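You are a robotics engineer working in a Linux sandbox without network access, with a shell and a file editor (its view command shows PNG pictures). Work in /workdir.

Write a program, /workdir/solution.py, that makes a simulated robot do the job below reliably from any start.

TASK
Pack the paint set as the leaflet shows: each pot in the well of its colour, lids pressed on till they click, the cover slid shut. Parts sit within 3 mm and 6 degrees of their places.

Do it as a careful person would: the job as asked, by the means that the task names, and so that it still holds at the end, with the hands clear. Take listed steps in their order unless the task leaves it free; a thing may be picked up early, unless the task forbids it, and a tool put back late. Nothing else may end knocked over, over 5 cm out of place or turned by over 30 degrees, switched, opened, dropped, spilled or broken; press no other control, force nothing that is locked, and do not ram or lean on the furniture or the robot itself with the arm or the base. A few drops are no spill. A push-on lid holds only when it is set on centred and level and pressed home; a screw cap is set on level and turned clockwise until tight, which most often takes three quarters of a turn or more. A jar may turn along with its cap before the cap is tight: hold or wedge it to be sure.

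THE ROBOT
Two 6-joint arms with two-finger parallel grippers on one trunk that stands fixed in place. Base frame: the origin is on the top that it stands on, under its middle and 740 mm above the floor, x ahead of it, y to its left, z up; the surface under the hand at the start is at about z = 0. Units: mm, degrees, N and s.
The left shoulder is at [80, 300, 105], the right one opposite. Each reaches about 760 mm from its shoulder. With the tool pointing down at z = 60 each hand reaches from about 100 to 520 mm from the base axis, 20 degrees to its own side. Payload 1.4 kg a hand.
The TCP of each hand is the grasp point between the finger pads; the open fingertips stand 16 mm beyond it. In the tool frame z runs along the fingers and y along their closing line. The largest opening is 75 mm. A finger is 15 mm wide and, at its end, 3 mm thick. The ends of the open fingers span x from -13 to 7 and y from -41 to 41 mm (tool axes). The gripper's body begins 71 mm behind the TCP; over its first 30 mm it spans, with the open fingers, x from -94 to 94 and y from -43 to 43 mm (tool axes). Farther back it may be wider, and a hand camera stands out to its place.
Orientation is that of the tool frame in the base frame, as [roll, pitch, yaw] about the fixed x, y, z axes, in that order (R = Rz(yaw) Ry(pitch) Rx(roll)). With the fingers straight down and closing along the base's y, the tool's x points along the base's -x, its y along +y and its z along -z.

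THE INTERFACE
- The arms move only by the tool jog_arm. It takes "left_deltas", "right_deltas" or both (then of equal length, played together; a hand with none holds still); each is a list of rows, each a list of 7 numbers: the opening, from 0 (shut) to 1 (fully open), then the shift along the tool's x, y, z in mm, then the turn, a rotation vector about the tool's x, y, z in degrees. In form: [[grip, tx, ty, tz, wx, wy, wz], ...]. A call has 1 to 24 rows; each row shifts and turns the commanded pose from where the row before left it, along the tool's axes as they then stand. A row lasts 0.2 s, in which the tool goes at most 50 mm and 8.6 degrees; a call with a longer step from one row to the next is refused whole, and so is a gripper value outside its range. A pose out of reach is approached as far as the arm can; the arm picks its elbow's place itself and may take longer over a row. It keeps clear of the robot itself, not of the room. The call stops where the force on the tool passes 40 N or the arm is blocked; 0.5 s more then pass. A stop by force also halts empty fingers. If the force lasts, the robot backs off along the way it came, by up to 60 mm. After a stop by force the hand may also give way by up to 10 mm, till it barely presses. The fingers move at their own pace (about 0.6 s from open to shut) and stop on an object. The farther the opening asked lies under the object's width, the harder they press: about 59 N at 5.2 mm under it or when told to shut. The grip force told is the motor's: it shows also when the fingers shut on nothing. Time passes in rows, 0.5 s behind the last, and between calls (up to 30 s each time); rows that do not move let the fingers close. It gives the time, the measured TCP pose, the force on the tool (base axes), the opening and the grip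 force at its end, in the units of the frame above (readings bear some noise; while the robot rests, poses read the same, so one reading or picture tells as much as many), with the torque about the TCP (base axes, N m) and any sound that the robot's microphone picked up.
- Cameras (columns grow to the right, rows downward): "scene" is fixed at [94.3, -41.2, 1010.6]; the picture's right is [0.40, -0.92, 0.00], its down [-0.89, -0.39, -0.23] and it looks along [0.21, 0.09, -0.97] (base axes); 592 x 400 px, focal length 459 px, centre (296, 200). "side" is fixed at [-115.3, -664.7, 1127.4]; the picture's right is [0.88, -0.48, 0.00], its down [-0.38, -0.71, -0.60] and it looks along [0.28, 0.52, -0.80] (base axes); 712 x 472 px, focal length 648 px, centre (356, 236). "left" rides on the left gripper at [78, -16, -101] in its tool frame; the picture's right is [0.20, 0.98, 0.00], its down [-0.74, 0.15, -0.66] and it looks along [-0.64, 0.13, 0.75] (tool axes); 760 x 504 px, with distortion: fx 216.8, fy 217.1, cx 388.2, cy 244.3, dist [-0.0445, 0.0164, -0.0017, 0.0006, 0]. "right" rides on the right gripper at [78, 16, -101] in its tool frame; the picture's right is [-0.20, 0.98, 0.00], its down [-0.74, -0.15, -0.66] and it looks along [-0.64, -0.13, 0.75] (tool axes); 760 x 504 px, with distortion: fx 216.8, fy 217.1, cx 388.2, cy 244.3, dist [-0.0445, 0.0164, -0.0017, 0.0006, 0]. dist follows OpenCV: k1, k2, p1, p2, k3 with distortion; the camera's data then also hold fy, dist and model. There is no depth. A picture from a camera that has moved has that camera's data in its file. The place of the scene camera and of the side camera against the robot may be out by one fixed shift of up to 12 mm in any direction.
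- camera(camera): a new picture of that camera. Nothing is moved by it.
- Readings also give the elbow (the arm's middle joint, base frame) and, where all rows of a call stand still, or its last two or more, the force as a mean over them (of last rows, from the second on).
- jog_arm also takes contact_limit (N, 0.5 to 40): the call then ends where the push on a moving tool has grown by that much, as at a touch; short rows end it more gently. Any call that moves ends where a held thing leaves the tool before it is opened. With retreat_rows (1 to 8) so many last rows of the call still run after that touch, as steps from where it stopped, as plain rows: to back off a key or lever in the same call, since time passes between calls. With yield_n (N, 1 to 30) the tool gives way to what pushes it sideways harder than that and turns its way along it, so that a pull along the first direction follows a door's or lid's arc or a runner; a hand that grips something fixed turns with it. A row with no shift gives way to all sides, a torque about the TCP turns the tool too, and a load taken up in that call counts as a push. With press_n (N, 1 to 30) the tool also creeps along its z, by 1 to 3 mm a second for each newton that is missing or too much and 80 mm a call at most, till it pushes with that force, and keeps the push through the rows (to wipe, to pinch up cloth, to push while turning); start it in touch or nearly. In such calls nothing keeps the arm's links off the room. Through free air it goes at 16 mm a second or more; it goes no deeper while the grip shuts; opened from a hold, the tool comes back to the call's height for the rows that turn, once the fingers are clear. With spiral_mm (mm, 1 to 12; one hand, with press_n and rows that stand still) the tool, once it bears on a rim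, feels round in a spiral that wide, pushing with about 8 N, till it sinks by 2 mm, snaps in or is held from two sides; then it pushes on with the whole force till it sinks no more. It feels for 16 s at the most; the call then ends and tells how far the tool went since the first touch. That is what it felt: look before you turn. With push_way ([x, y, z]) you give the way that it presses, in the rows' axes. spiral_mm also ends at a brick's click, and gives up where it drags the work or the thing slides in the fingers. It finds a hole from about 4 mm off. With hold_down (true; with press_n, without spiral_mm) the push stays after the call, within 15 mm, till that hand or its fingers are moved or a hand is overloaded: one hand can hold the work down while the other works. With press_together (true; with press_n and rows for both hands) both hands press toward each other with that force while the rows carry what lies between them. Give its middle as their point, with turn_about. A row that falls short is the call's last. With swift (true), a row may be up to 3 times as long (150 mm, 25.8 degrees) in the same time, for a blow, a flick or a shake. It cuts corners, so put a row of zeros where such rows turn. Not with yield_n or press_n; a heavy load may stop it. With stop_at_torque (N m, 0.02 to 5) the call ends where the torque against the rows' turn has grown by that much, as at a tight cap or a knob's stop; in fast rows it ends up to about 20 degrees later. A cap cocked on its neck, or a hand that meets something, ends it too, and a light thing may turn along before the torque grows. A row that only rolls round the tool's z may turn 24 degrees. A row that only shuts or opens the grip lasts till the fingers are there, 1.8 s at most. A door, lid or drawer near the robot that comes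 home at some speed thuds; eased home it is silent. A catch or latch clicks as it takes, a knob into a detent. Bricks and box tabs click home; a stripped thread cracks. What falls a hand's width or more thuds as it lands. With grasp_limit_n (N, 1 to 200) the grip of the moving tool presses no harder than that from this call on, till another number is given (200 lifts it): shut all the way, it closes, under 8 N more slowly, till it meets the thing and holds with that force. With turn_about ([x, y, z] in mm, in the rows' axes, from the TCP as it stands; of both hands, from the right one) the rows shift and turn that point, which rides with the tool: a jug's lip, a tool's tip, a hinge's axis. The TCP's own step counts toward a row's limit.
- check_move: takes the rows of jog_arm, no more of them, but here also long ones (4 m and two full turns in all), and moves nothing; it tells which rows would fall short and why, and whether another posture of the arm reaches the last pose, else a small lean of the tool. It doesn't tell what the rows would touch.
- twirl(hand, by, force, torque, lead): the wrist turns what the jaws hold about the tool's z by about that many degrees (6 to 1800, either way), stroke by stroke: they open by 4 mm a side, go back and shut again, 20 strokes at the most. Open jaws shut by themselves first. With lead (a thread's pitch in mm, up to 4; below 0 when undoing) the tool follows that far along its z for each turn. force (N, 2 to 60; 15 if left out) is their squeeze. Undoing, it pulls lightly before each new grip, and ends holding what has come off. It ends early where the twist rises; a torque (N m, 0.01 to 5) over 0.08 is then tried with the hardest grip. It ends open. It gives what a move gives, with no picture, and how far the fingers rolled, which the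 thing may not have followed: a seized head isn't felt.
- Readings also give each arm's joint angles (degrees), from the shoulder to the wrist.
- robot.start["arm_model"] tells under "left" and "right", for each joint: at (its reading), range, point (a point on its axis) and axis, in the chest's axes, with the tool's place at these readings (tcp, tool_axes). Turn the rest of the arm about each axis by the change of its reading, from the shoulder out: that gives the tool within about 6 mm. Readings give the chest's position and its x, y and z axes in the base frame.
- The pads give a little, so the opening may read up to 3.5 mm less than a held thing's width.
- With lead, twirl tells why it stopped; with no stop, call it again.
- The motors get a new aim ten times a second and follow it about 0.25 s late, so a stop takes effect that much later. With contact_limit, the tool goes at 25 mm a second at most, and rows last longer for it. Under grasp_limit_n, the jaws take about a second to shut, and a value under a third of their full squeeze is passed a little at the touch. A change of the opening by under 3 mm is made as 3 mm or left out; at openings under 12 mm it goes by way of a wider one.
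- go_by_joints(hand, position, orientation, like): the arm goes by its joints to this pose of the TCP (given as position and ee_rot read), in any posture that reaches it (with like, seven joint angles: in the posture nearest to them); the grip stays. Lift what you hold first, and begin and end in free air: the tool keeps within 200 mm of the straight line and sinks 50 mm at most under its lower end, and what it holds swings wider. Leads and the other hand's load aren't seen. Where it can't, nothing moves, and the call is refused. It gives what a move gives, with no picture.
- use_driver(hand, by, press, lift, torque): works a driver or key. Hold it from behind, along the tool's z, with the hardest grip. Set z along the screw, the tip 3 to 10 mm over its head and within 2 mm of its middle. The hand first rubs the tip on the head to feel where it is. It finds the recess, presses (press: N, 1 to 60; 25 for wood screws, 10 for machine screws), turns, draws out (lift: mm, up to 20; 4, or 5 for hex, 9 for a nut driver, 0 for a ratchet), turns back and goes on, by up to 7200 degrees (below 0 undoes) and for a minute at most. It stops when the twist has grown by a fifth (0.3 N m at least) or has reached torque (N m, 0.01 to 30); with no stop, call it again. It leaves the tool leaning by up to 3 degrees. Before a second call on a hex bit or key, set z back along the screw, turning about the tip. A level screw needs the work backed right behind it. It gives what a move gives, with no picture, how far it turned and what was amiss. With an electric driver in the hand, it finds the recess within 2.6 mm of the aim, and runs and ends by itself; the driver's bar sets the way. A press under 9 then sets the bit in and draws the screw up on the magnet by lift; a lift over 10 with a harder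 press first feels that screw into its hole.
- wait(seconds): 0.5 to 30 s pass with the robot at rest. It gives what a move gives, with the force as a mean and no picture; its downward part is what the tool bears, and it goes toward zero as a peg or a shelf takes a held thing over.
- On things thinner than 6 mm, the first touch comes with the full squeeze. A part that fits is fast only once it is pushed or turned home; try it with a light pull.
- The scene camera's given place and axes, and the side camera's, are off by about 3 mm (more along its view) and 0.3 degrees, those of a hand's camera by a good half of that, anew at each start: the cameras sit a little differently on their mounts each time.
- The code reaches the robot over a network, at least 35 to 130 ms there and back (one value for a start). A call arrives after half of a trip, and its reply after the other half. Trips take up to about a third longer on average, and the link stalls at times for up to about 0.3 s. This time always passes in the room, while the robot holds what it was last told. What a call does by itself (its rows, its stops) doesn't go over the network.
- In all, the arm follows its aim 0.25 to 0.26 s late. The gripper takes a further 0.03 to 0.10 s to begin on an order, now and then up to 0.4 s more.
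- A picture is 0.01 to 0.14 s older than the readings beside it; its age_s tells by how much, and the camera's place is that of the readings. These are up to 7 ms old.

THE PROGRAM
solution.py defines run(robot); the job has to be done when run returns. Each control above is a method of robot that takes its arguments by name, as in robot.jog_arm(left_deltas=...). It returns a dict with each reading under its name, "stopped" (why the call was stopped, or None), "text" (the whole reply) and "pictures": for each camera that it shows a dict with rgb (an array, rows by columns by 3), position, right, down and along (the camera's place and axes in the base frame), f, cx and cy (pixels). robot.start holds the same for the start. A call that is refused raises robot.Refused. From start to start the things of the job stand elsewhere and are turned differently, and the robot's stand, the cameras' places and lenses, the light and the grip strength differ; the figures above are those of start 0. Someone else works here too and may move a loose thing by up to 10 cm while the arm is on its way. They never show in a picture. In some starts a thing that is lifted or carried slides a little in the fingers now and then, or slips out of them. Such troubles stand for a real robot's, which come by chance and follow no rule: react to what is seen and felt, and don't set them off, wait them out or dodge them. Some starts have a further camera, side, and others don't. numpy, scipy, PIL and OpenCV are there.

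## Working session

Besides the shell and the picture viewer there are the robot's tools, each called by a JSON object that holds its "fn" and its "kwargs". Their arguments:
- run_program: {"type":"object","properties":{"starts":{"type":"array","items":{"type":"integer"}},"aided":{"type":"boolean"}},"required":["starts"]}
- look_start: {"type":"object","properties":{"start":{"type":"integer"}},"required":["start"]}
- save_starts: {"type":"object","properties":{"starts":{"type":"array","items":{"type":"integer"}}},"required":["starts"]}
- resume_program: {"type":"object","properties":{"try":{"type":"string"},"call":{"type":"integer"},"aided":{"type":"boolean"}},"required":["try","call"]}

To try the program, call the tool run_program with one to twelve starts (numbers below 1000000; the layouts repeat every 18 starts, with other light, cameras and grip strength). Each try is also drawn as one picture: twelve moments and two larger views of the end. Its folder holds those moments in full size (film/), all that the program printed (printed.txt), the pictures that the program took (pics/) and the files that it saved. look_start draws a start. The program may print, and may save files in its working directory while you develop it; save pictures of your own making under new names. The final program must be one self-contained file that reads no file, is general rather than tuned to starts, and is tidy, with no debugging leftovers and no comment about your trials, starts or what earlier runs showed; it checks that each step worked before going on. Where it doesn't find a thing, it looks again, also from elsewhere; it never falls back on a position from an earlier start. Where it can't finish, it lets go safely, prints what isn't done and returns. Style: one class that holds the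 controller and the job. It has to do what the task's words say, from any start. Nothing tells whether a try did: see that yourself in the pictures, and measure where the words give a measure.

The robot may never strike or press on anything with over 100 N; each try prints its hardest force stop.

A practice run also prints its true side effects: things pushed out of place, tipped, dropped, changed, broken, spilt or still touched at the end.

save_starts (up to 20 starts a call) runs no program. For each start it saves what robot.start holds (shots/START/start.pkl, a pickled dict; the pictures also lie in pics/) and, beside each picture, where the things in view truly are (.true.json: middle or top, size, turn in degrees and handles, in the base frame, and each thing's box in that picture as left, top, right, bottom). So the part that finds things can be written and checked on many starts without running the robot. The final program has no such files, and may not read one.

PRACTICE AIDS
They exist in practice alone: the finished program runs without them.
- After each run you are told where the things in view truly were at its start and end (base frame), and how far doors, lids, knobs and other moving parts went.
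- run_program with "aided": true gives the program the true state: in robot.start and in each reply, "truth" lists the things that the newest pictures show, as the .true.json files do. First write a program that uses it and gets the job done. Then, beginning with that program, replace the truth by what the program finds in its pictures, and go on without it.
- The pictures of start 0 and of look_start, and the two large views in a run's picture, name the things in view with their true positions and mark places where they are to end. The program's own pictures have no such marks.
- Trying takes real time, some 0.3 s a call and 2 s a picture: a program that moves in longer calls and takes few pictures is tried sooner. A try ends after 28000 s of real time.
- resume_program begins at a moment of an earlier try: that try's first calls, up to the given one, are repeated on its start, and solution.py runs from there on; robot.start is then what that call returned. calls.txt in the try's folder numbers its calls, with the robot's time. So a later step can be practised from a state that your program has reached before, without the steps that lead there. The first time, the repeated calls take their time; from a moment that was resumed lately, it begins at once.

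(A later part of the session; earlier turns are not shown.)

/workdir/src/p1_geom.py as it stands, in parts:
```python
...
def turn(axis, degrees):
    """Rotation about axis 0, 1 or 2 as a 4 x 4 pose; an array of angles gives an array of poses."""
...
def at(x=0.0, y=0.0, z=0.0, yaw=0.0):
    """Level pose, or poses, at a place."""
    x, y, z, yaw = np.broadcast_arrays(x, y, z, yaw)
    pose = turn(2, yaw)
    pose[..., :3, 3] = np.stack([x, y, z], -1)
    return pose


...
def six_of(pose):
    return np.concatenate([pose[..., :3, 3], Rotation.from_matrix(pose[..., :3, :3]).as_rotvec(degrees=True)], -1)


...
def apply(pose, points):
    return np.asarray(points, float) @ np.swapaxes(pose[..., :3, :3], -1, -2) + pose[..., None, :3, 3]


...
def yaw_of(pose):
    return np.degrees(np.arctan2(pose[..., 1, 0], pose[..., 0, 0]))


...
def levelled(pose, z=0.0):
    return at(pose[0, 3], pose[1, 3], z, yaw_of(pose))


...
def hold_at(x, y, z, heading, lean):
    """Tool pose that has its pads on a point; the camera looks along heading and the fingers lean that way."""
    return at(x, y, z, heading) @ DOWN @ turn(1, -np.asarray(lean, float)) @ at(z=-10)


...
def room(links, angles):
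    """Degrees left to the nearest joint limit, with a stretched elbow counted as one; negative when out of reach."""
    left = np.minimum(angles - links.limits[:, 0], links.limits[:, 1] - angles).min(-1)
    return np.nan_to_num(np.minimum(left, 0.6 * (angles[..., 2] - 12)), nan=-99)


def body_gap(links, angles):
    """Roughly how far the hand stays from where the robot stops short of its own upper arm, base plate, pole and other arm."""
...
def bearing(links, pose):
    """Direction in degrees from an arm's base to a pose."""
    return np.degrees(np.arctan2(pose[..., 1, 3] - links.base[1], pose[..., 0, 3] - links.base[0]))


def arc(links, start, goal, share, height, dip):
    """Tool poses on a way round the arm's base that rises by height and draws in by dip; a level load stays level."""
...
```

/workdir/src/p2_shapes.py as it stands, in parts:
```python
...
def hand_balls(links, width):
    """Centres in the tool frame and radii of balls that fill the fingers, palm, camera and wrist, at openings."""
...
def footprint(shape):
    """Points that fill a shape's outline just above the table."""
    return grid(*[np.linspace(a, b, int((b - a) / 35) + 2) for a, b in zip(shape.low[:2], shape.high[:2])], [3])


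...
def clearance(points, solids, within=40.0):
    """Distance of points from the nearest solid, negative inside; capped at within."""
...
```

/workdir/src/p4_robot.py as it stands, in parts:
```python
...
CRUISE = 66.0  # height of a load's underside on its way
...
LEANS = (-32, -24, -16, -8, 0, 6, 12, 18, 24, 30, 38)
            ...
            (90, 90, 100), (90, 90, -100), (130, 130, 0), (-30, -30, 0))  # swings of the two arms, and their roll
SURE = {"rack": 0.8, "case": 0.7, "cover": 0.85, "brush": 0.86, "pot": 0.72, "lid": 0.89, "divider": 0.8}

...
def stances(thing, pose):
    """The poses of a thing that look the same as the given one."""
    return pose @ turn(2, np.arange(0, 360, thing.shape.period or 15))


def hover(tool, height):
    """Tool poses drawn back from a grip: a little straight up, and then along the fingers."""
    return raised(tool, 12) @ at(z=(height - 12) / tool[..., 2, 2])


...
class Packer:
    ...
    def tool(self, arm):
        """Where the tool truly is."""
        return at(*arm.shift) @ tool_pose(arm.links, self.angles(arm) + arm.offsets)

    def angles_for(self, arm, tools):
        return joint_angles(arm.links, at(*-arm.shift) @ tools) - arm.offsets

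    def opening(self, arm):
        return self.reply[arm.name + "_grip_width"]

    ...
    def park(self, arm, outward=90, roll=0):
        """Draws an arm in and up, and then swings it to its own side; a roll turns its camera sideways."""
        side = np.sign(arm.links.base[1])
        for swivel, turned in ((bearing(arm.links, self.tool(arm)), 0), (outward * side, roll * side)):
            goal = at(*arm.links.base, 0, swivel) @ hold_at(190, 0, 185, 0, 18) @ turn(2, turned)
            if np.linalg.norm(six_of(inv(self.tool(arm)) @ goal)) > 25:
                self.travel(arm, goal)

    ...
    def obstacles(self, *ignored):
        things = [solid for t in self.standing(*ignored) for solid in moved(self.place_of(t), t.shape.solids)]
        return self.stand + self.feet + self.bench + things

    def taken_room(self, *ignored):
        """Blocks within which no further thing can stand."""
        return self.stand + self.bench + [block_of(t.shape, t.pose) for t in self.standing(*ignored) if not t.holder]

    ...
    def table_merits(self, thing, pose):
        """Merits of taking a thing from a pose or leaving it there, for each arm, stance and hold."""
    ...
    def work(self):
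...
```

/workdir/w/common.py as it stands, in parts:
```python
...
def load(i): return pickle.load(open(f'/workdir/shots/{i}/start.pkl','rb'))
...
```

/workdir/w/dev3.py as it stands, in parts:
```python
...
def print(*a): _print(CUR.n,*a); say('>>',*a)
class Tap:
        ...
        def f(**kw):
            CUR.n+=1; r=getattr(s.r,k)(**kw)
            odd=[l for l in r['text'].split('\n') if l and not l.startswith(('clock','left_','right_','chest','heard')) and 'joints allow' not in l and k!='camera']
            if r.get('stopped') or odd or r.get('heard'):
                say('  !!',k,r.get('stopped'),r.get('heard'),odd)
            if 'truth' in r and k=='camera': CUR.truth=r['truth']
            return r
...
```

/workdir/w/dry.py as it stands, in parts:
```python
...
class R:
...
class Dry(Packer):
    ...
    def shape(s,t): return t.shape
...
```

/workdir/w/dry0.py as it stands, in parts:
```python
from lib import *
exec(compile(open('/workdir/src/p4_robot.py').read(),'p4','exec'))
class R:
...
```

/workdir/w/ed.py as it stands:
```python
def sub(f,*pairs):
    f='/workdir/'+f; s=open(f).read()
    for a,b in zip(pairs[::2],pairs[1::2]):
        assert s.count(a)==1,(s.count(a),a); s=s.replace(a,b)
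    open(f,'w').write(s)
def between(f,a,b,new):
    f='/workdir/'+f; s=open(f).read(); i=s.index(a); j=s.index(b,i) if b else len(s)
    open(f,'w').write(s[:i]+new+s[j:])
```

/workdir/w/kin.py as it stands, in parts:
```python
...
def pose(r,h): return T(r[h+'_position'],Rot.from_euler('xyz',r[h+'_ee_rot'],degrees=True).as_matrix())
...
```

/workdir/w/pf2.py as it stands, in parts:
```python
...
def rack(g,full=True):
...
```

```bash
cd /workdir/w; cat > dry1.py <<'P'
import re
src=open('dry.py').read().split("if __name__")[0]; exec(src)
import traceback
_r=Dry.route
def route(s,arm,goal):
    try: return _r(s,arm,goal)
    except RuntimeError:
        if not getattr(s,'told',0):
            s.told=1; print('ROUTE',arm.name,arm.load and arm.load.name,six_of(s.tool(arm)),six_of(goal),[f.name for f in traceback.extract_stack()[-5:]]); s.bad=(arm,goal)
            start, solids = s.tool(arm), s.obstacles()
            centres, radii = hand_balls(arm.links, s.opening(arm) if arm.load else arm.width)
            if arm.load:
                points = apply(arm.in_hand, arm.load.shape.edges[::6, :3]); centres, radii = np.vstack([centres, points]), np.append(radii, np.full(len(points), 2.0))
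            for height, dip in ((0, 0), (15, 0), (0, 50), (25, 50), (0, 120), (25, 120), (50, 0), (50, 200), (0, 300), (90, 300)):
                poses = arc(arm.links, start, goal, np.linspace(0, 1, 41), height, dip); angles = s.angles_for(arm, poses)
                margins = [(clearance(apply(poses, centres), solids, 60) - radii).min(1), np.nan_to_num(body_gap(arm.links, angles)), 3 * room(arm.links, angles)]
                print('  ',height,dip,[(round(m[0]),round(m.min()),int(m.argmin()),round(m[-1])) for m in margins])
        raise
Dry.route=route
for seed in range(int(sys.argv[2]),int(sys.argv[3])):
    i=int(sys.argv[1]); r=R(); r.start=load(i); s=Dry(r); s.i=i; s.out=[]; s.noise=3; s.rng=np.random.default_rng(seed); s.work(); print(seed,' '.join(s.out[4:]),flush=True)
P
OMP_NUM_THREADS=1 python dry1.py 14 0 6 | uniq | cut -c1-260
```

```text
ROUTE left None [  94.03 -100.71   94.72   42.49  161.67   -4.71] [ 75.82 113.66 194.51 112.18 122.11 -17.77] ['carry_out', 'engage', 'park', 'travel', 'route']
   0 0 [(10, -17, 8, 14), (22, -13, 8, 52), (57, 28, 40, 28)]
   15 0 [(10, -13, 7, 14), (22, -9, 7, 52), (57, 28, 40, 28)]
   0 50 [(10, -24, 5, 14), (22, -20, 5, 52), (57, 28, 40, 28)]
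   25 50 [(10, -20, 5, 14), (22, -15, 4, 52), (57, 24, 31, 28)]
   0 120 [(10, -27, 3, 14), (22, -24, 3, 52), (57, 28, 40, 28)]
   25 120 [(10, -25, 3, 14), (22, -21, 3, 52), (57, 24, 31, 28)]
   50 0 [(10, -5, 7, 14), (22, 0, 6, 52), (57, 15, 31, 28)]
   50 200 [(10, -24, 2, 14), (22, -21, 2, 52), (57, 7, 31, 28)]
   0 300 [(10, -28, 2, 14), (22, -26, 2, 52), (57, 28, 40, 28)]
   90 300 [(10, -21, 2, 14), (22, -18, 2, 52), (57, -20, 31, 28)]
brush: the left arm finds no free way
the left arm finds no free way
Not done: brush, lid of the red pot, lid of the yellow pot, lid of the green pot, lid of the blue pot, cover
0 div:R6/0.94 pot:R24/0.87 pot:R12/0.96 pot:R0/0.38 pot:R18/0.78 CALl15 bru:L12/0.69->(130,-120,-30) bru:R6/0.66 bru:R6/0.66 bru:R6/0.66 bru:R6/0.66 bru:R6/0.66
The paint set is packed.
1 div:R6/0.94 pot:R24/0.87 pot:R12/0.96 pot:R-8/0.34->(165,-365,-59) pot:R6/0.54 pot:R12/0.79 bru:R-8b/0.64->(130,-120,150) bru:R0/0.82 lid:R-24/0.06 [gap 1 room 11] [gap 2 room 23] [gap 0 room 7] lid:R6/0.91 lid:R6/0.98 lid:R6/0.98 cov:R24/0.81
ROUTE left None [  81.76 -107.62   91.25   20.3   159.99   -3.52] [ 69.97 113.26 194.51 114.19 120.45 -18.09] ['carry_out', 'engage', 'park', 'travel', 'route']
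   0 0 [(14, -35, 11, 14), (47, -39, 11, 52), (52, 28, 40, 28)]
   15 0 [(14, -33, 11, 14), (47, -35, 10, 52), (52, 28, 40, 28)]
   0 50 [(14, -41, 6, 14), (47, -42, 6, 52), (52, 28, 40, 28)]
   25 50 [(14, -35, 5, 14), (47, -41, 6, 52), (52, 26, 31, 28)]
   0 120 [(14, -45, 4, 14), (47, -42, 4, 52), (52, 28, 40, 28)]
   25 120 [(14, -41, 4, 14), (47, -45, 4, 52), (52, 26, 31, 28)]
   50 0 [(14, -23, 11, 14), (47, -23, 10, 52), (52, 18, 32, 28)]
   50 200 [(14, -39, 3, 14), (47, -45, 3, 52), (52, 10, 31, 28)]
   0 300 [(14, -43, 3, 14), (47, -39, 3, 52), (52, 28, 40, 28)]
   90 300 [(14, -35, 3, 14), (47, -44, 3, 52), (52, -17, 31, 28)]
brush: the left arm finds no free way
the left arm finds no free way
Not done: brush, lid of the red pot, lid of the yellow pot, lid of the green pot, lid of the blue pot, cover
2 div:R6/0.94 pot:R24/0.87 pot:R12/0.96 pot:R-8/0.34->(165,-365,-59) pot:R6/0.54 pot:R18/0.79 CALl15 bru:L18/0.75->(130,-120,-14) bru:R0/0.75 bru:R0/0.75 bru:R0/0.75 bru:R0/0.75 bru:R0/0.75
ROUTE left None [  94.03 -100.71   94.74   42.49  161.67   -4.71] [ 75.82 113.66 194.51 112.18 122.11 -17.77] ['carry_out', 'engage', 'park', 'travel', 'route']
   0 0 [(10, -17, 8, 14), (22, -13, 8, 52), (57, 28, 40, 28)]
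   15 0 [(10, -13, 7, 14), (22, -9, 7, 52), (57, 28, 40, 28)]
   0 50 [(10, -24, 5, 14), (22, -20, 5, 52), (57, 28, 40, 28)]
   25 50 [(10, -20, 5, 14), (22, -15, 4, 52), (57, 24, 31, 28)]
   0 120 [(10, -27, 3, 14), (22, -24, 3, 52), (57, 28, 40, 28)]
   25 120 [(10, -25, 3, 14), (22, -21, 3, 52), (57, 24, 31, 28)]
   50 0 [(10, -5, 7, 14), (22, 0, 6, 52), (57, 15, 31, 28)]
   50 200 [(10, -24, 2, 14), (22, -21, 2, 52), (57, 7, 31, 28)]
   0 300 [(10, -28, 2, 14), (22, -26, 2, 52), (57, 28, 40, 28)]
   90 300 [(10, -21, 2, 14), (22, -18, 2, 52), (57, -20, 31, 28)]
brush: the left arm finds no free way
the left arm finds no free way
Not done: brush, lid of the red pot, lid of the yellow pot, lid of the green pot, lid of the blue pot, cover
3 div:R6/0.94 pot:R24/0.87 pot:R12/0.96 pot:R-8/0.33->(200,-330,-90) pot:R18/0.73 pot:R12/0.77 CALl15 bru:L12/0.69->(130,-120,-30) bru:R6/0.68 bru:R6/0.68 bru:R6/0.68 bru:R6/0.68 bru:R6/0.68
The paint set is packed.
4 div:R6/0.94 pot:R24/0.87 pot:R12/0.96 pot:R-8/0.34->(165,-365,-59) pot:R6/0.54 pot:R18/0.78 bru:R0b/0.72 lid:R-16/0.07 [gap 4 room 12] [gap 4 room 9] lid:R12/0.93 lid:R6/0.98 lid:R6/0.98 cov:R24/0.81
ROUTE left None [  81.78 -107.63   91.98   20.29  159.9    -3.53] [ 69.98 113.26 194.51 114.19 120.46 -18.09] ['carry_out', 'engage', 'park', 'travel', 'route']
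   0 0 [(14, -35, 11, 14), (47, -39, 11, 52), (52, 28, 40, 28)]
   15 0 [(14, -33, 11, 14), (47, -35, 10, 52), (52, 28, 40, 28)]
   0 50 [(14, -41, 6, 14), (47, -42, 6, 52), (52, 28, 40, 28)]
   25 50 [(14, -35, 5, 14), (47, -41, 6, 52), (52, 26, 31, 28)]
   0 120 [(14, -45, 4, 14), (47, -42, 4, 52), (52, 28, 40, 28)]
   25 120 [(14, -41, 4, 14), (47, -45, 4, 52), (52, 26, 31, 28)]
   50 0 [(14, -23, 11, 14), (47, -23, 10, 52), (52, 18, 32, 28)]
   50 200 [(14, -39, 3, 14), (47, -45, 3, 52), (52, 10, 31, 28)]
   0 300 [(14, -43, 3, 14), (47, -39, 3, 52), (52, 28, 40, 28)]
   90 300 [(14, -35, 3, 14), (47, -44, 3, 52), (52, -17, 31, 28)]
brush: the left arm finds no free way
the left arm finds no free way
Not done: brush, lid of the red pot, lid of the yellow pot, lid of the green pot, lid of the blue pot, cover
5 div:R6/0.94 pot:R24/0.85 pot:R12/0.96 pot:R-8/0.35->(165,-365,-59) pot:R6/0.54 pot:R18/0.79 CALl15 bru:L18/0.75->(130,-120,-14) bru:R6b/0.76 bru:R6b/0.76 bru:R6b/0.76 bru:R6b/0.76 bru:R6b/0.76
```

```bash
cd /workdir/w; python - <<'P'
from ed import *
sub('src/p4_robot.py',
'''        for swivel, turned in ((bearing(arm.links, self.tool(arm)), 0), (outward * side, roll * side)):
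            goal = at(*arm.links.base, 0, swivel) @ hold_at(190, 0, 185, 0, 18) @ turn(2, turned)
''','''        for swivel, turned in ((max(-70, side * bearing(arm.links, self.tool(arm))), 0), (outward, roll)):
            goal = at(*arm.links.base, 0, side * swivel) @ hold_at(190, 0, 185, 0, 18) @ turn(2, side * turned)
''',
'''        for height, dip in ((0, 0), (15, 0), (0, 50), (25, 50), (0, 120), (25, 120), (50, 0), (50, 200), (0, 300), (90, 300)):
''','''        for height, dip in DETOURS:
''',
'''SURE = {''','''DETOURS = ((0, 0), (15, 0), (0, 50), (25, 50), (0, 120), (25, 120), (50, 0), (50, 200), (0, 300), (90, 300), (90, 0))
SURE = {''')
P
cat > dry2.py <<'P'
# noisy + perturbed layouts: dry2.py seed0 seed1 move layouts..
import re
src=open('dry1.py').read().split("for seed in range")[0]; exec(src)
_s=Dry.survey
def survey(s):
    first=s.rack.pose is None; _s(s)
    if first and s.move:
        L=[s.case]+s.parts[4:8]+s.parts[9:13]
        for k in s.rng.choice(len(L),s.move,replace=False,p=np.array([4]+[1]*8)/12):
            t=L[k]
            for _ in range(200):
                a=s.rng.uniform(0,6.28); d=s.rng.uniform(30,100); p=at(d*np.cos(a),d*np.sin(a))@t.pose@at(yaw=s.rng.uniform(-15,15))
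                if clearance(apply(p,footprint(t.shape)),s.taken_room(t),25).min()>10 and min(np.linalg.norm(p[:2,3]-a.links.base) for a in s.arms)<520 and p[0,3]>60: t.pose=p; s.out.append('MOVED %s %s'%(t.name,np.array([*p[:2,3],yaw_of(p)]).round())); break
Dry.survey=survey
import io,contextlib
for seed in range(int(sys.argv[1]),int(sys.argv[2])):
  for i in (map(int,sys.argv[4:]) if sys.argv[4:] else range(18)):
    r=R(); r.start=load(i); s=Dry(r); s.i=i; s.out=[]; s.noise=3; s.move=int(sys.argv[3]); s.rng=np.random.default_rng(1000*i+seed); f=io.StringIO()
    with contextlib.redirect_stdout(f): s.work()
    low=min(float(x) for x in re.findall(r'/(\d\.\d\d)',' '.join(s.out))+['1'])
    txt=f.getvalue().replace('The paint set is packed.\n','')
    print(i,seed,'low %.2f'%low,'calls',s.calls,'BAD' if 'Not done' in txt else 'ok',' '.join(s.out) if txt or low<.1 else '','\n'+txt if txt else '',flush=True)
P
export OMP_NUM_THREADS=1; python dry1.py 14 0 6 | uniq | cut -c1-260;  (timeout 500 python dry2.py 0 4 0 > d1.txt 2>&1 & timeout 500 python dry2.py 0 4 1 > d2.txt 2>&1; wait); cat d1.txt d2.txt | grep -v "ok  $" | uniq | cut -c1-330; wc -l d1.txt d2.txt
```

```text
The paint set is packed.
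0 div:R6/0.94 pot:R24/0.87 pot:R12/0.96 pot:R0/0.38 pot:R18/0.78 CALl15 bru:L12/0.69->(130,-120,-30) bru:R6/0.66 lid:R-32b/0.02->(165,-330,-90) [gap 1 room 10] [gap 2 room 24] [gap 0 room 7] [gap 3 room 11] [gap -4 room 25] lid:R-8/0.46 lid:R6/0.87 lid:R6/0.98
The paint set is packed.
1 div:R6/0.94 pot:R24/0.87 pot:R12/0.96 pot:R-8/0.34->(165,-365,-59) pot:R6/0.54 pot:R12/0.79 bru:R-8b/0.64->(130,-120,150) bru:R0/0.82 lid:R-24/0.06 [gap 1 room 11] [gap 2 room 23] [gap 0 room 7] lid:R6/0.91 lid:R6/0.98 lid:R6/0.98 cov:R24/0.81
ROUTE left None [  81.76 -107.62   91.25   20.3   159.99   -3.52] [123.93 124.26 194.51  94.41 134.83 -14.95] ['carry_out', 'engage', 'park', 'travel', 'route']
   0 0 [(14, -14, 8, 14), (47, -16, 10, 52), (52, 28, 40, 28)]
   15 0 [(14, -10, 7, 14), (47, -11, 10, 52), (52, 28, 40, 28)]
   0 50 [(14, -32, 7, 14), (47, -34, 7, 52), (52, 28, 40, 28)]
   25 50 [(14, -26, 7, 14), (47, -28, 6, 52), (52, 26, 31, 28)]
   0 120 [(14, -37, 4, 14), (47, -43, 4, 52), (52, 28, 40, 28)]
   25 120 [(14, -33, 4, 14), (47, -41, 4, 52), (52, 26, 31, 28)]
   50 0 [(14, -3, 7, 14), (47, 0, 9, 52), (52, 18, 32, 28)]
   50 200 [(14, -35, 3, 14), (47, -45, 3, 52), (52, 10, 31, 28)]
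   0 300 [(14, -40, 3, 14), (47, -46, 3, 52), (52, 28, 40, 28)]
   90 300 [(14, -33, 3, 14), (47, -40, 3, 52), (52, -17, 31, 28)]
brush: the left arm finds no free way
the left arm finds no free way
Not done: brush, lid of the red pot, lid of the yellow pot, lid of the green pot, lid of the blue pot, cover
2 div:R6/0.94 pot:R24/0.87 pot:R12/0.96 pot:R-8/0.34->(165,-365,-59) pot:R6/0.54 pot:R18/0.79 CALl15 bru:L18/0.75->(130,-120,-14) bru:R0/0.75 bru:R0/0.75 bru:R0/0.75 bru:R0/0.75 bru:R0/0.75
The paint set is packed.
3 div:R6/0.94 pot:R24/0.87 pot:R12/0.96 pot:R-8/0.33->(200,-330,-90) pot:R18/0.73 pot:R12/0.77 CALl15 bru:L12/0.69->(130,-120,-30) bru:R6/0.68 lid:R-24/0.13 [gap 3 room 11] [gap 4 room 23] [gap 2 room 8] lid:R6/0.88 lid:R6/0.98 lid:R6/0.98 cov:R24/0.81
The paint set is packed.
4 div:R6/0.94 pot:R24/0.87 pot:R12/0.96 pot:R-8/0.34->(165,-365,-59) pot:R6/0.54 pot:R18/0.78 bru:R0b/0.72 lid:R-16/0.07 [gap 4 room 12] [gap 4 room 9] lid:R12/0.93 lid:R6/0.98 lid:R6/0.98 cov:R24/0.81
ROUTE left None [  81.78 -107.63   91.98   20.29  159.9    -3.53] [123.93 124.26 194.51  94.41 134.83 -14.95] ['carry_out', 'engage', 'park', 'travel', 'route']
   0 0 [(14, -14, 11, 14), (47, -16, 10, 52), (52, 28, 40, 28)]
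   15 0 [(14, -10, 7, 14), (47, -11, 10, 52), (52, 28, 40, 28)]
   0 50 [(14, -32, 7, 14), (47, -34, 7, 52), (52, 28, 40, 28)]
   25 50 [(14, -26, 7, 14), (47, -28, 6, 52), (52, 26, 31, 28)]
   0 120 [(14, -37, 4, 14), (47, -43, 4, 52), (52, 28, 40, 28)]
   25 120 [(14, -33, 4, 14), (47, -41, 4, 52), (52, 26, 31, 28)]
   50 0 [(14, -3, 7, 14), (47, 0, 9, 52), (52, 18, 32, 28)]
   50 200 [(14, -35, 3, 14), (47, -45, 3, 52), (52, 10, 31, 28)]
   0 300 [(14, -40, 3, 14), (47, -46, 3, 52), (52, 28, 40, 28)]
   90 300 [(14, -33, 3, 14), (47, -40, 3, 52), (52, -17, 31, 28)]
brush: the left arm finds no free way
the left arm finds no free way
Not done: brush, lid of the red pot, lid of the yellow pot, lid of the green pot, lid of the blue pot, cover
5 div:R6/0.94 pot:R24/0.85 pot:R12/0.96 pot:R-8/0.35->(165,-365,-59) pot:R6/0.54 pot:R18/0.79 CALl15 bru:L18/0.75->(130,-120,-14) bru:R6b/0.76 bru:R6b/0.76 bru:R6b/0.76 bru:R6b/0.76 bru:R6b/0.76
14 0 low 0.07 calls 301 ok CALr14 div:R12/0.91 div:R12/0.91 div:R6/0.93 div:R6/0.94 pot:R24/0.87 pot:R12/0.96 pot:R-8/0.34->(165,-365,-59) pot:R6/0.54 pot:R18/0.79 bru:R0b/0.72 lid:R-16/0.07 [gap 2 room 12] [gap 3 room 24] [gap 2 room 9] lid:R6/0.89 lid:R6/0.98 lid:R6/0.98 cov:R18/0.81 
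4 1 low 0.04 calls 346 ok CALl15 div:L18/0.91 div:L18/0.91 div:L12/0.93 div:L12/0.94 CALr15 pot:R30/0.82 pot:R24/0.84 pot:R18/0.91 pot:R12/0.97 bru:L-16b/0.04->(235,90,90) [gap 2 room 17] [gap 1 room 28] [gap 1 room 13] bru:L6b/0.65 lid:L24/0.67 lid:L30/0.81 lid:L18/0.91 lid:L18/0.91 cov:R6/0.75->(340,-190,-150) cov:L38/0.67 
6 1 low 0.02 calls 287 ok CALr14 div:R12/0.92 div:R6/0.94 div:R6/0.94 div:R6/0.95 pot:R24/0.86 pot:R12/0.88 pot:R12/0.87 pot:R18/0.92 bru:R6/0.76 lid:R0/0.69 lid:R6/0.98 lid:R-32c/0.02 lid:R6/0.98 cov:R18/0.87 
11 1 low 0.07 calls 322 ok CALr15 div:R30/0.76 div:R24/0.81 div:R18/0.86 div:R12/0.91 pot:R18/0.71 pot:R18/0.92 pot:R12/0.97 pot:R12/0.96 bru:R6/0.87->(305,-330,75) bru:R6b/0.87 lid:R12/0.96 lid:R6/0.76 lid:R6/0.98 lid:R12/0.96 cov:R-24/0.07->(235,-330,165) cov:R6/0.73 
14 1 low 0.07 calls 323 ok CALr14 div:R12/0.91 div:R12/0.91 div:R6/0.93 div:R6/0.94 pot:R24/0.85 pot:R12/0.96 pot:R0/0.36 pot:R18/0.80 CALl15 bru:L12/0.69->(130,-120,-30) bru:R6/0.68 lid:R-16/0.07 [gap 4 room 12] [gap 4 room 24] [gap 3 room 9] lid:R6/0.88 lid:R6/0.98 lid:R6/0.98 cov:R24/0.81 
4 2 low 0.09 calls 331 ok CALl15 div:L18/0.91 div:L18/0.91 div:L12/0.95 div:L12/0.94 CALr15 pot:R30/0.82 pot:R24/0.81 pot:R18/0.91 pot:R12/0.97 bru:L-24b/0.09->(305,125,29) [gap 4 room 27] [gap 4 room 11] bru:L0b/0.40 lid:L30/0.71 lid:R18/0.82 lid:R12/0.96 lid:R12/0.96 cov:R30b/0.33 
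6 2 low 0.05 calls 287 ok CALr14 div:R12/0.92 div:R6/0.94 div:R6/0.94 div:R6/0.95 pot:R24/0.86 pot:R12/0.85 pot:R12/0.87 pot:R18/0.91 bru:R0/0.88 lid:R6/0.79 lid:R6/0.98 lid:R38c/0.05 lid:R6/0.98 cov:R12/0.89 
11 2 low 0.06 calls 322 ok CALr15 div:R30/0.76 div:R24/0.81 div:R18/0.86 div:R12/0.91 pot:R18/0.71 pot:R18/0.92 pot:R12/0.97 pot:R12/0.96 bru:R0/0.69->(410,-260,-90) bru:R12b/0.29 lid:R12/0.96 lid:R6/0.81 lid:R6/0.98 lid:R12/0.96 cov:R-24/0.06->(235,-330,180) cov:R6/0.76 
14 2 low 0.34 calls 219 BAD CALr14 div:R12/0.91 div:R12/0.91 div:R6/0.93 div:R6/0.94 pot:R24/0.87 pot:R12/0.96 pot:R-8/0.34->(165,-365,-59) pot:R6/0.54 pot:R12/0.78 CALl15 bru:L18/0.69->(130,-120,-14) bru:R6b/0.69 bru:R6b/0.69 bru:R6b/0.69 bru:R6b/0.69 bru:R6b/0.69 
ROUTE left None [  81.76 -107.62   91.16   20.3   160.     -3.51] [123.93 124.26 194.51  94.41 134.83 -14.95] ['carry_out', 'engage', 'park', 'travel', 'route']
   0 0 [(14, -14, 8, 14), (47, -16, 10, 52), (52, 28, 40, 28)]
   15 0 [(14, -10, 7, 14), (47, -11, 10, 52), (52, 28, 40, 28)]
   0 50 [(14, -32, 7, 14), (47, -34, 7, 52), (52, 28, 40, 28)]
   25 50 [(14, -26, 7, 14), (47, -28, 6, 52), (52, 26, 31, 28)]
   0 120 [(14, -37, 4, 14), (47, -43, 4, 52), (52, 28, 40, 28)]
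   25 120 [(14, -33, 4, 14), (47, -41, 4, 52), (52, 26, 31, 28)]
   50 0 [(14, -3, 7, 14), (47, 0, 9, 52), (52, 18, 32, 28)]
   50 200 [(14, -35, 3, 14), (47, -45, 3, 52), (52, 10, 31, 28)]
   0 300 [(14, -40, 3, 14), (47, -46, 3, 52), (52, 28, 40, 28)]
   90 300 [(14, -33, 3, 14), (47, -40, 3, 52), (52, -17, 31, 28)]
brush: the left arm finds no free way
the left arm finds no free way
Not done: brush, lid of the red pot, lid of the yellow pot, lid of the green pot, lid of the blue pot, cover

3 3 low 0.05 calls 332 ok CALl15 cas:L18/0.80->(360,25,-59) div:L12/0.96 div:L12/0.96 div:L18/0.90 div:L24/0.84 pot:L18/0.91 CALr15 pot:R24/0.62 pot:L18/0.82 pot:L18/0.83 bru:L0/0.05 [gap 2 room 18] [gap 2 room 27] [gap 2 room 15] lid:L24/0.84 lid:L30/0.80 lid:L24/0.86 lid:R24/0.75 cov:R18/0.77 
14 3 low 0.34 calls 219 BAD CALr14 div:R12/0.91 div:R12/0.91 div:R6/0.93 div:R6/0.94 pot:R24/0.85 pot:R12/0.96 pot:R-8/0.34->(165,-365,-59) pot:R6/0.54 pot:R12/0.79 CALl15 bru:L18/0.75->(130,-120,-14) bru:R6b/0.76 bru:R6b/0.76 bru:R6b/0.76 bru:R6b/0.76 bru:R6b/0.76 
ROUTE left None [  81.76 -107.62   91.13   20.3   160.     -3.51] [123.93 124.26 194.51  94.41 134.83 -14.95] ['carry_out', 'engage', 'park', 'travel', 'route']
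   0 0 [(14, -14, 8, 14), (47, -16, 10, 52), (52, 28, 40, 28)]
   15 0 [(14, -10, 7, 14), (47, -11, 10, 52), (52, 28, 40, 28)]
   0 50 [(14, -32, 7, 14), (47, -34, 7, 52), (52, 28, 40, 28)]
   25 50 [(14, -26, 7, 14), (47, -28, 6, 52), (52, 26, 31, 28)]
   0 120 [(14, -37, 4, 14), (47, -43, 4, 52), (52, 28, 40, 28)]
   25 120 [(14, -33, 4, 14), (47, -41, 4, 52), (52, 26, 31, 28)]
   50 0 [(14, -3, 7, 14), (47, 0, 9, 52), (52, 18, 32, 28)]
   50 200 [(14, -35, 3, 14), (47, -45, 3, 52), (52, 10, 31, 28)]
   0 300 [(14, -40, 3, 14), (47, -46, 3, 52), (52, 28, 40, 28)]
   90 300 [(14, -33, 3, 14), (47, -40, 3, 52), (52, -17, 31, 28)]
brush: the left arm finds no free way
the left arm finds no free way
Not done: brush, lid of the red pot, lid of the yellow pot, lid of the green pot, lid of the blue pot, cover

14 0 low 0.09 calls 301 ok MOVED case [ 284. -220.  -85.] CALr14 div:R12/0.91 div:R12/0.91 div:R6/0.93 div:R6/0.83 pot:R24/0.87 pot:R12/0.96 pot:R-8/0.34->(165,-365,-59) pot:R6/0.54 pot:R12/0.81 bru:R0b/0.74 lid:R-16/0.09 [gap 2 room 12] [gap 3 room 24] [gap 2 room 9] lid:R6/0.89 lid:R6/0.98 lid:R6/0.98 cov:R18/0.81 
4 1 low 0.04 calls 346 ok MOVED red pot [ 472. -334.  178.] CALl15 div:L18/0.91 div:L18/0.91 div:L12/0.93 div:L12/0.94 CALr15 pot:R30/0.81 pot:R24/0.84 pot:R18/0.91 pot:R12/0.97 bru:L-16b/0.04->(235,90,90) [gap 2 room 17] [gap 1 room 28] [gap 1 room 13] bru:L6b/0.65 lid:L24/0.67 lid:L30/0.81 lid:L18/0.91 lid:L18/0.91 cov:R6/0.75
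6 1 low 0.02 calls 287 ok MOVED lid of the red pot [ 165. -375.  -70.] CALr14 div:R12/0.92 div:R6/0.94 div:R6/0.94 div:R6/0.95 pot:R24/0.86 pot:R12/0.88 pot:R12/0.87 pot:R18/0.92 bru:R6/0.76 lid:R6/0.74 lid:R6/0.98 lid:R-32c/0.02 lid:R6/0.98 cov:R18/0.87 
11 1 low 0.07 calls 322 ok MOVED yellow pot [456.  44.  41.] CALr15 div:R30/0.76 div:R24/0.81 div:R18/0.86 div:R12/0.91 pot:R18/0.71 pot:R24/0.82 pot:R12/0.97 pot:R12/0.96 bru:R6/0.87->(305,-330,75) bru:R6b/0.87 lid:R12/0.96 lid:R6/0.76 lid:R6/0.98 lid:R12/0.96 cov:R-24/0.07->(235,-330,165) cov:R6/0.73 
14 1 low 0.07 calls 323 ok MOVED yellow pot [ 469. -142. -155.] CALr14 div:R12/0.91 div:R12/0.91 div:R6/0.93 div:R6/0.94 pot:R24/0.85 pot:R12/0.93 pot:R0/0.36 pot:R18/0.80 CALl15 bru:L12/0.69->(130,-120,-30) bru:R6/0.68 lid:R-16/0.07 [gap 4 room 12] [gap 4 room 24] [gap 3 room 9] lid:R6/0.88 lid:R6/0.98 lid:R6/0.98 cov:R24/0.81 
1 2 low 0.69 calls 173 BAD MOVED case [ 358. -143.  -70.] CALr14 div:R30/0.76 div:R24/0.81 div:R18/0.86 div:R12/0.91 pot:R18/0.70 pot:R12/0.76 pot:R12/0.70 pot:R12/0.69 
brush: no arm can bring the brush to its place
Not done: brush, lid of the red pot, lid of the yellow pot, lid of the green pot, lid of the blue pot, cover

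4 2 low 0.09 calls 354 ok MOVED lid of the yellow pot [ 316. -115.  113.] CALl15 div:L18/0.91 div:L18/0.91 div:L12/0.95 div:L12/0.94 CALr15 pot:R30/0.82 pot:R24/0.81 pot:R18/0.91 pot:R12/0.97 bru:L-24b/0.09->(305,125,14) [gap 4 room 27] [gap 4 room 11] bru:R24/0.69->(235,90,90) bru:L6b/0.62 lid:L30/0.71 lid:L18/0.91 lid:L18/0.91
6 2 low 0.05 calls 288 ok MOVED yellow pot [ 138.  -84. -131.] CALr14 div:R12/0.92 div:R6/0.94 div:R6/0.94 div:R6/0.95 pot:R24/0.86 pot:R12/0.89 pot:R12/0.87 pot:R18/0.91 bru:R0/0.88 lid:R6/0.79 lid:R6/0.98 lid:R38c/0.05 lid:R6/0.98 cov:R12/0.89 
11 2 low 0.06 calls 322 ok MOVED green pot [ 488. -234.   79.] CALr15 div:R30/0.76 div:R24/0.81 div:R18/0.86 div:R12/0.91 pot:R18/0.71 pot:R18/0.92 pot:R12/0.96 pot:R12/0.96 bru:R0/0.69->(410,-260,-90) bru:R12b/0.29 lid:R12/0.96 lid:R6/0.81 lid:R6/0.98 lid:R12/0.96 cov:R-24/0.06->(235,-330,180) cov:R6/0.76 
14 2 low 0.07 calls 337 ok MOVED lid of the green pot [ 306. -485.  -35.] CALr14 div:R12/0.91 div:R12/0.91 div:R6/0.93 div:R6/0.94 pot:R24/0.87 pot:R12/0.96 pot:R-8/0.34->(165,-365,-59) pot:R6/0.54 pot:R12/0.78 CALl15 bru:L12/0.69->(130,-120,-30) bru:R0/0.65 lid:R-16/0.07 [gap 4 room 9] lid:R6/0.86 lid:R6/0.98 lid:R6/0.98 cov:R2
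1 3 low 0.05 calls 291 ok MOVED case [ 363. -133.  -64.] CALr15 div:R30/0.76 div:R24/0.81 div:R18/0.86 div:R12/0.91 pot:R6/0.54 pot:R12/0.67 pot:R24/0.62 pot:R12/0.68 bru:R6b/0.05 lid:R18/0.91 lid:R-8/0.51 lid:R18/0.91 lid:R18/0.91 cov:R6/0.89 
3 3 low 0.05 calls 332 ok MOVED lid of the yellow pot [ 473. -136.  152.] CALl15 cas:L18/0.80->(360,25,-59) div:L12/0.96 div:L12/0.96 div:L18/0.90 div:L24/0.84 pot:L18/0.91 CALr15 pot:R24/0.62 pot:L18/0.82 pot:L18/0.83 bru:L0/0.05 [gap 2 room 18] [gap 2 room 27] [gap 2 room 15] lid:L24/0.84 lid:R24/0.69 lid:R24/0.86 lid:R24/0.84
14 3 low 0.34 calls 219 BAD CALr14 div:R12/0.91 div:R12/0.91 div:R6/0.93 div:R6/0.94 pot:R24/0.85 pot:R12/0.96 pot:R-8/0.34->(165,-365,-59) pot:R6/0.54 pot:R12/0.79 CALl15 bru:L18/0.75->(130,-120,-14) bru:R6b/0.76 bru:R6b/0.76 bru:R6b/0.76 bru:R6b/0.76 bru:R6b/0.76 
ROUTE left None [  81.76 -107.62   91.13   20.3   160.     -3.51] [123.93 124.26 194.51  94.41 134.83 -14.95] ['carry_out', 'engage', 'park', 'travel', 'route']
   0 0 [(14, -14, 8, 14), (47, -16, 10, 52), (52, 28, 40, 28)]
   15 0 [(14, -10, 7, 14), (47, -11, 10, 52), (52, 28, 40, 28)]
   0 50 [(14, -32, 7, 14), (47, -34, 7, 52), (52, 28, 40, 28)]
   25 50 [(14, -26, 7, 14), (47, -28, 6, 52), (52, 26, 31, 28)]
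   0 120 [(14, -37, 4, 14), (47, -43, 4, 52), (52, 28, 40, 28)]
   25 120 [(14, -33, 4, 14), (47, -41, 4, 52), (52, 26, 31, 28)]
   50 0 [(14, -3, 7, 14), (47, 0, 9, 52), (52, 18, 32, 28)]
   50 200 [(14, -35, 3, 14), (47, -45, 3, 52), (52, 10, 31, 28)]
   0 300 [(14, -40, 3, 14), (47, -46, 3, 52), (52, 28, 40, 28)]
   90 300 [(14, -33, 3, 14), (47, -40, 3, 52), (52, -17, 31, 28)]
brush: the left arm finds no free way
the left arm finds no free way
Not done: brush, lid of the red pot, lid of the yellow pot, lid of the green pot, lid of the blue pot, cover

  110 d1.txt
   95 d2.txt
  205 total
```

```bash
cd /workdir/w; cat > why.py <<'P'
src=open('dry.py').read().split("if __name__")[0]; exec(src)
def why(s,thing,top=6):
    pose=levelled(thing.pose); grips = stances(thing, pose)[:, None] @ thing.holds @ thing.asides
    tools, solids = np.stack([hover(grips, CRUISE), hover(grips, 44), grips], 2), s.obstacles(thing, thing.holder)
    M=s.table_merits(thing,pose); print(thing.name,pose[:2,3].round(),yaw_of(pose).round(),'max',M.max((1,2)))
    rows=[]
    for arm in s.arms:
        a=s.angles_for(arm,tools); rm=room(arm.links,a).min(-1); bg=np.nan_to_num(body_gap(arm.links,a),nan=-99).min(-1)
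        c,r=hand_balls(arm.links,np.broadcast_to(thing.openings,rm.shape)[...,None])
        d=(clearance(apply(tools,c),solids,55)-r-.08*r*(r>15)); fr=d.min((2,3)); 
        sc=np.minimum(np.minimum((rm-2)/3,(fr+4)/4.5),bg/5)
        for k in np.argsort(-sc.ravel())[:top]:
            i,j=np.unravel_index(k,sc.shape)
            if sc[i,j]>-3: print('  ',arm.name,'stance',i,'lean',LEANS[j%11],'g',j//11,'room %.0f free %.1f gap %.0f'%(rm[i,j],fr[i,j],bg[i,j]),'ball',np.unravel_index(d[i,j].argmin(),d[i,j].shape)[1],'merit %.2f'%M[arm.side,i,j])
if __name__=='__main__':
  for i,k in ((6,11),(11,13),(3,8),(4,8),(14,9)):
    r=R(); r.start=load(i); s=Dry(r); s.i=i; s.out=[]; s.noise=0; s.rng=np.random.default_rng(0); s.survey()
    for p in s.parts[:k]: p.holder,p.seat=s.case,p.ways[0,-1]
    print(i,end=' '); why(s,s.parts[k],4)
P
python why.py | sed 's/np.int64//'
```

```text
6 lid of the green pot [ 558. -533.] 134.0 max [0.   0.08]
   right stance 17 lean 38 g 2 room 5 free 3.0 gap 162 ball 25 merit 0.08
   right stance 6 lean -32 g 2 room 8 free -0.2 gap 159 ball 4 merit 0.07
   right stance 17 lean 38 g 1 room 20 free -2.5 gap 163 ball 13 merit 0.03
   right stance 16 lean 38 g 2 room 21 free -2.5 gap 160 ball 31 merit 0.03
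11 cover [ 152. -463.] -3.0 max [0.  0.4]
   right stance 0 lean 0 g 1 room 20 free 5.3 gap 56 ball 49 merit 0.00
   right stance 0 lean -16 g 1 room 10 free 5.3 gap 62 ball 49 merit 0.40
   right stance 0 lean -8 g 1 room 15 free 5.3 gap 59 ball 49 merit 0.00
   right stance 1 lean 24 g 0 room 26 free 5.3 gap 31 ball 49 merit 0.00
3 brush [147. 190.] -109.0 max [0.33 0.08]
   left stance 0 lean 0 g 0 room 16 free 5.3 gap 9 ball 49 merit 0.33
   left stance 0 lean -8 g 0 room 15 free 5.3 gap 8 ball 49 merit 0.26
   left stance 0 lean -16 g 0 room 13 free 5.3 gap 7 ball 49 merit 0.19
   left stance 0 lean -24 g 0 room 10 free 2.1 gap 6 ball 42 merit 0.13
   right stance 0 lean 38 g 1 room 39 free 1.1 gap 4 ball 44 merit 0.08
   right stance 0 lean 30 g 1 room 31 free 5.3 gap -7 ball 49 merit 0.00
   right stance 0 lean 24 g 1 room 23 free 5.3 gap -13 ball 49 merit 0.00
4 brush [ 91. 177.] -168.0 max [0.31 0.  ]
   left stance 0 lean -24 g 1 room 11 free 2.8 gap 9 ball 5 merit 0.31
   left stance 0 lean -32 g 1 room 8 free 1.8 gap 11 ball 5 merit 0.27
   left stance 0 lean -16 g 1 room 13 free 2.8 gap 6 ball 5 merit 0.15
   left stance 0 lean -8 g 1 room 14 free 2.8 gap 3 ball 5 merit 0.05
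   right stance 0 lean -24 g 0 room 13 free -10.9 gap -14 ball 39 merit 0.00
14 lid of the red pot [ 141. -306.] 113.0 max [0.   0.13]
   right stance 12 lean -24 g 0 room 8 free 2.1 gap 6 ball 41 merit 0.13
   right stance 13 lean -16 g 0 room 9 free 0.1 gap 5 ball 38 merit 0.09
   right stance 11 lean -32 g 1 room 7 free -0.2 gap 7 ball 5 merit 0.08
   right stance 12 lean -32 g 0 room 6 free -0.9 gap 7 ball 41 merit 0.06
```

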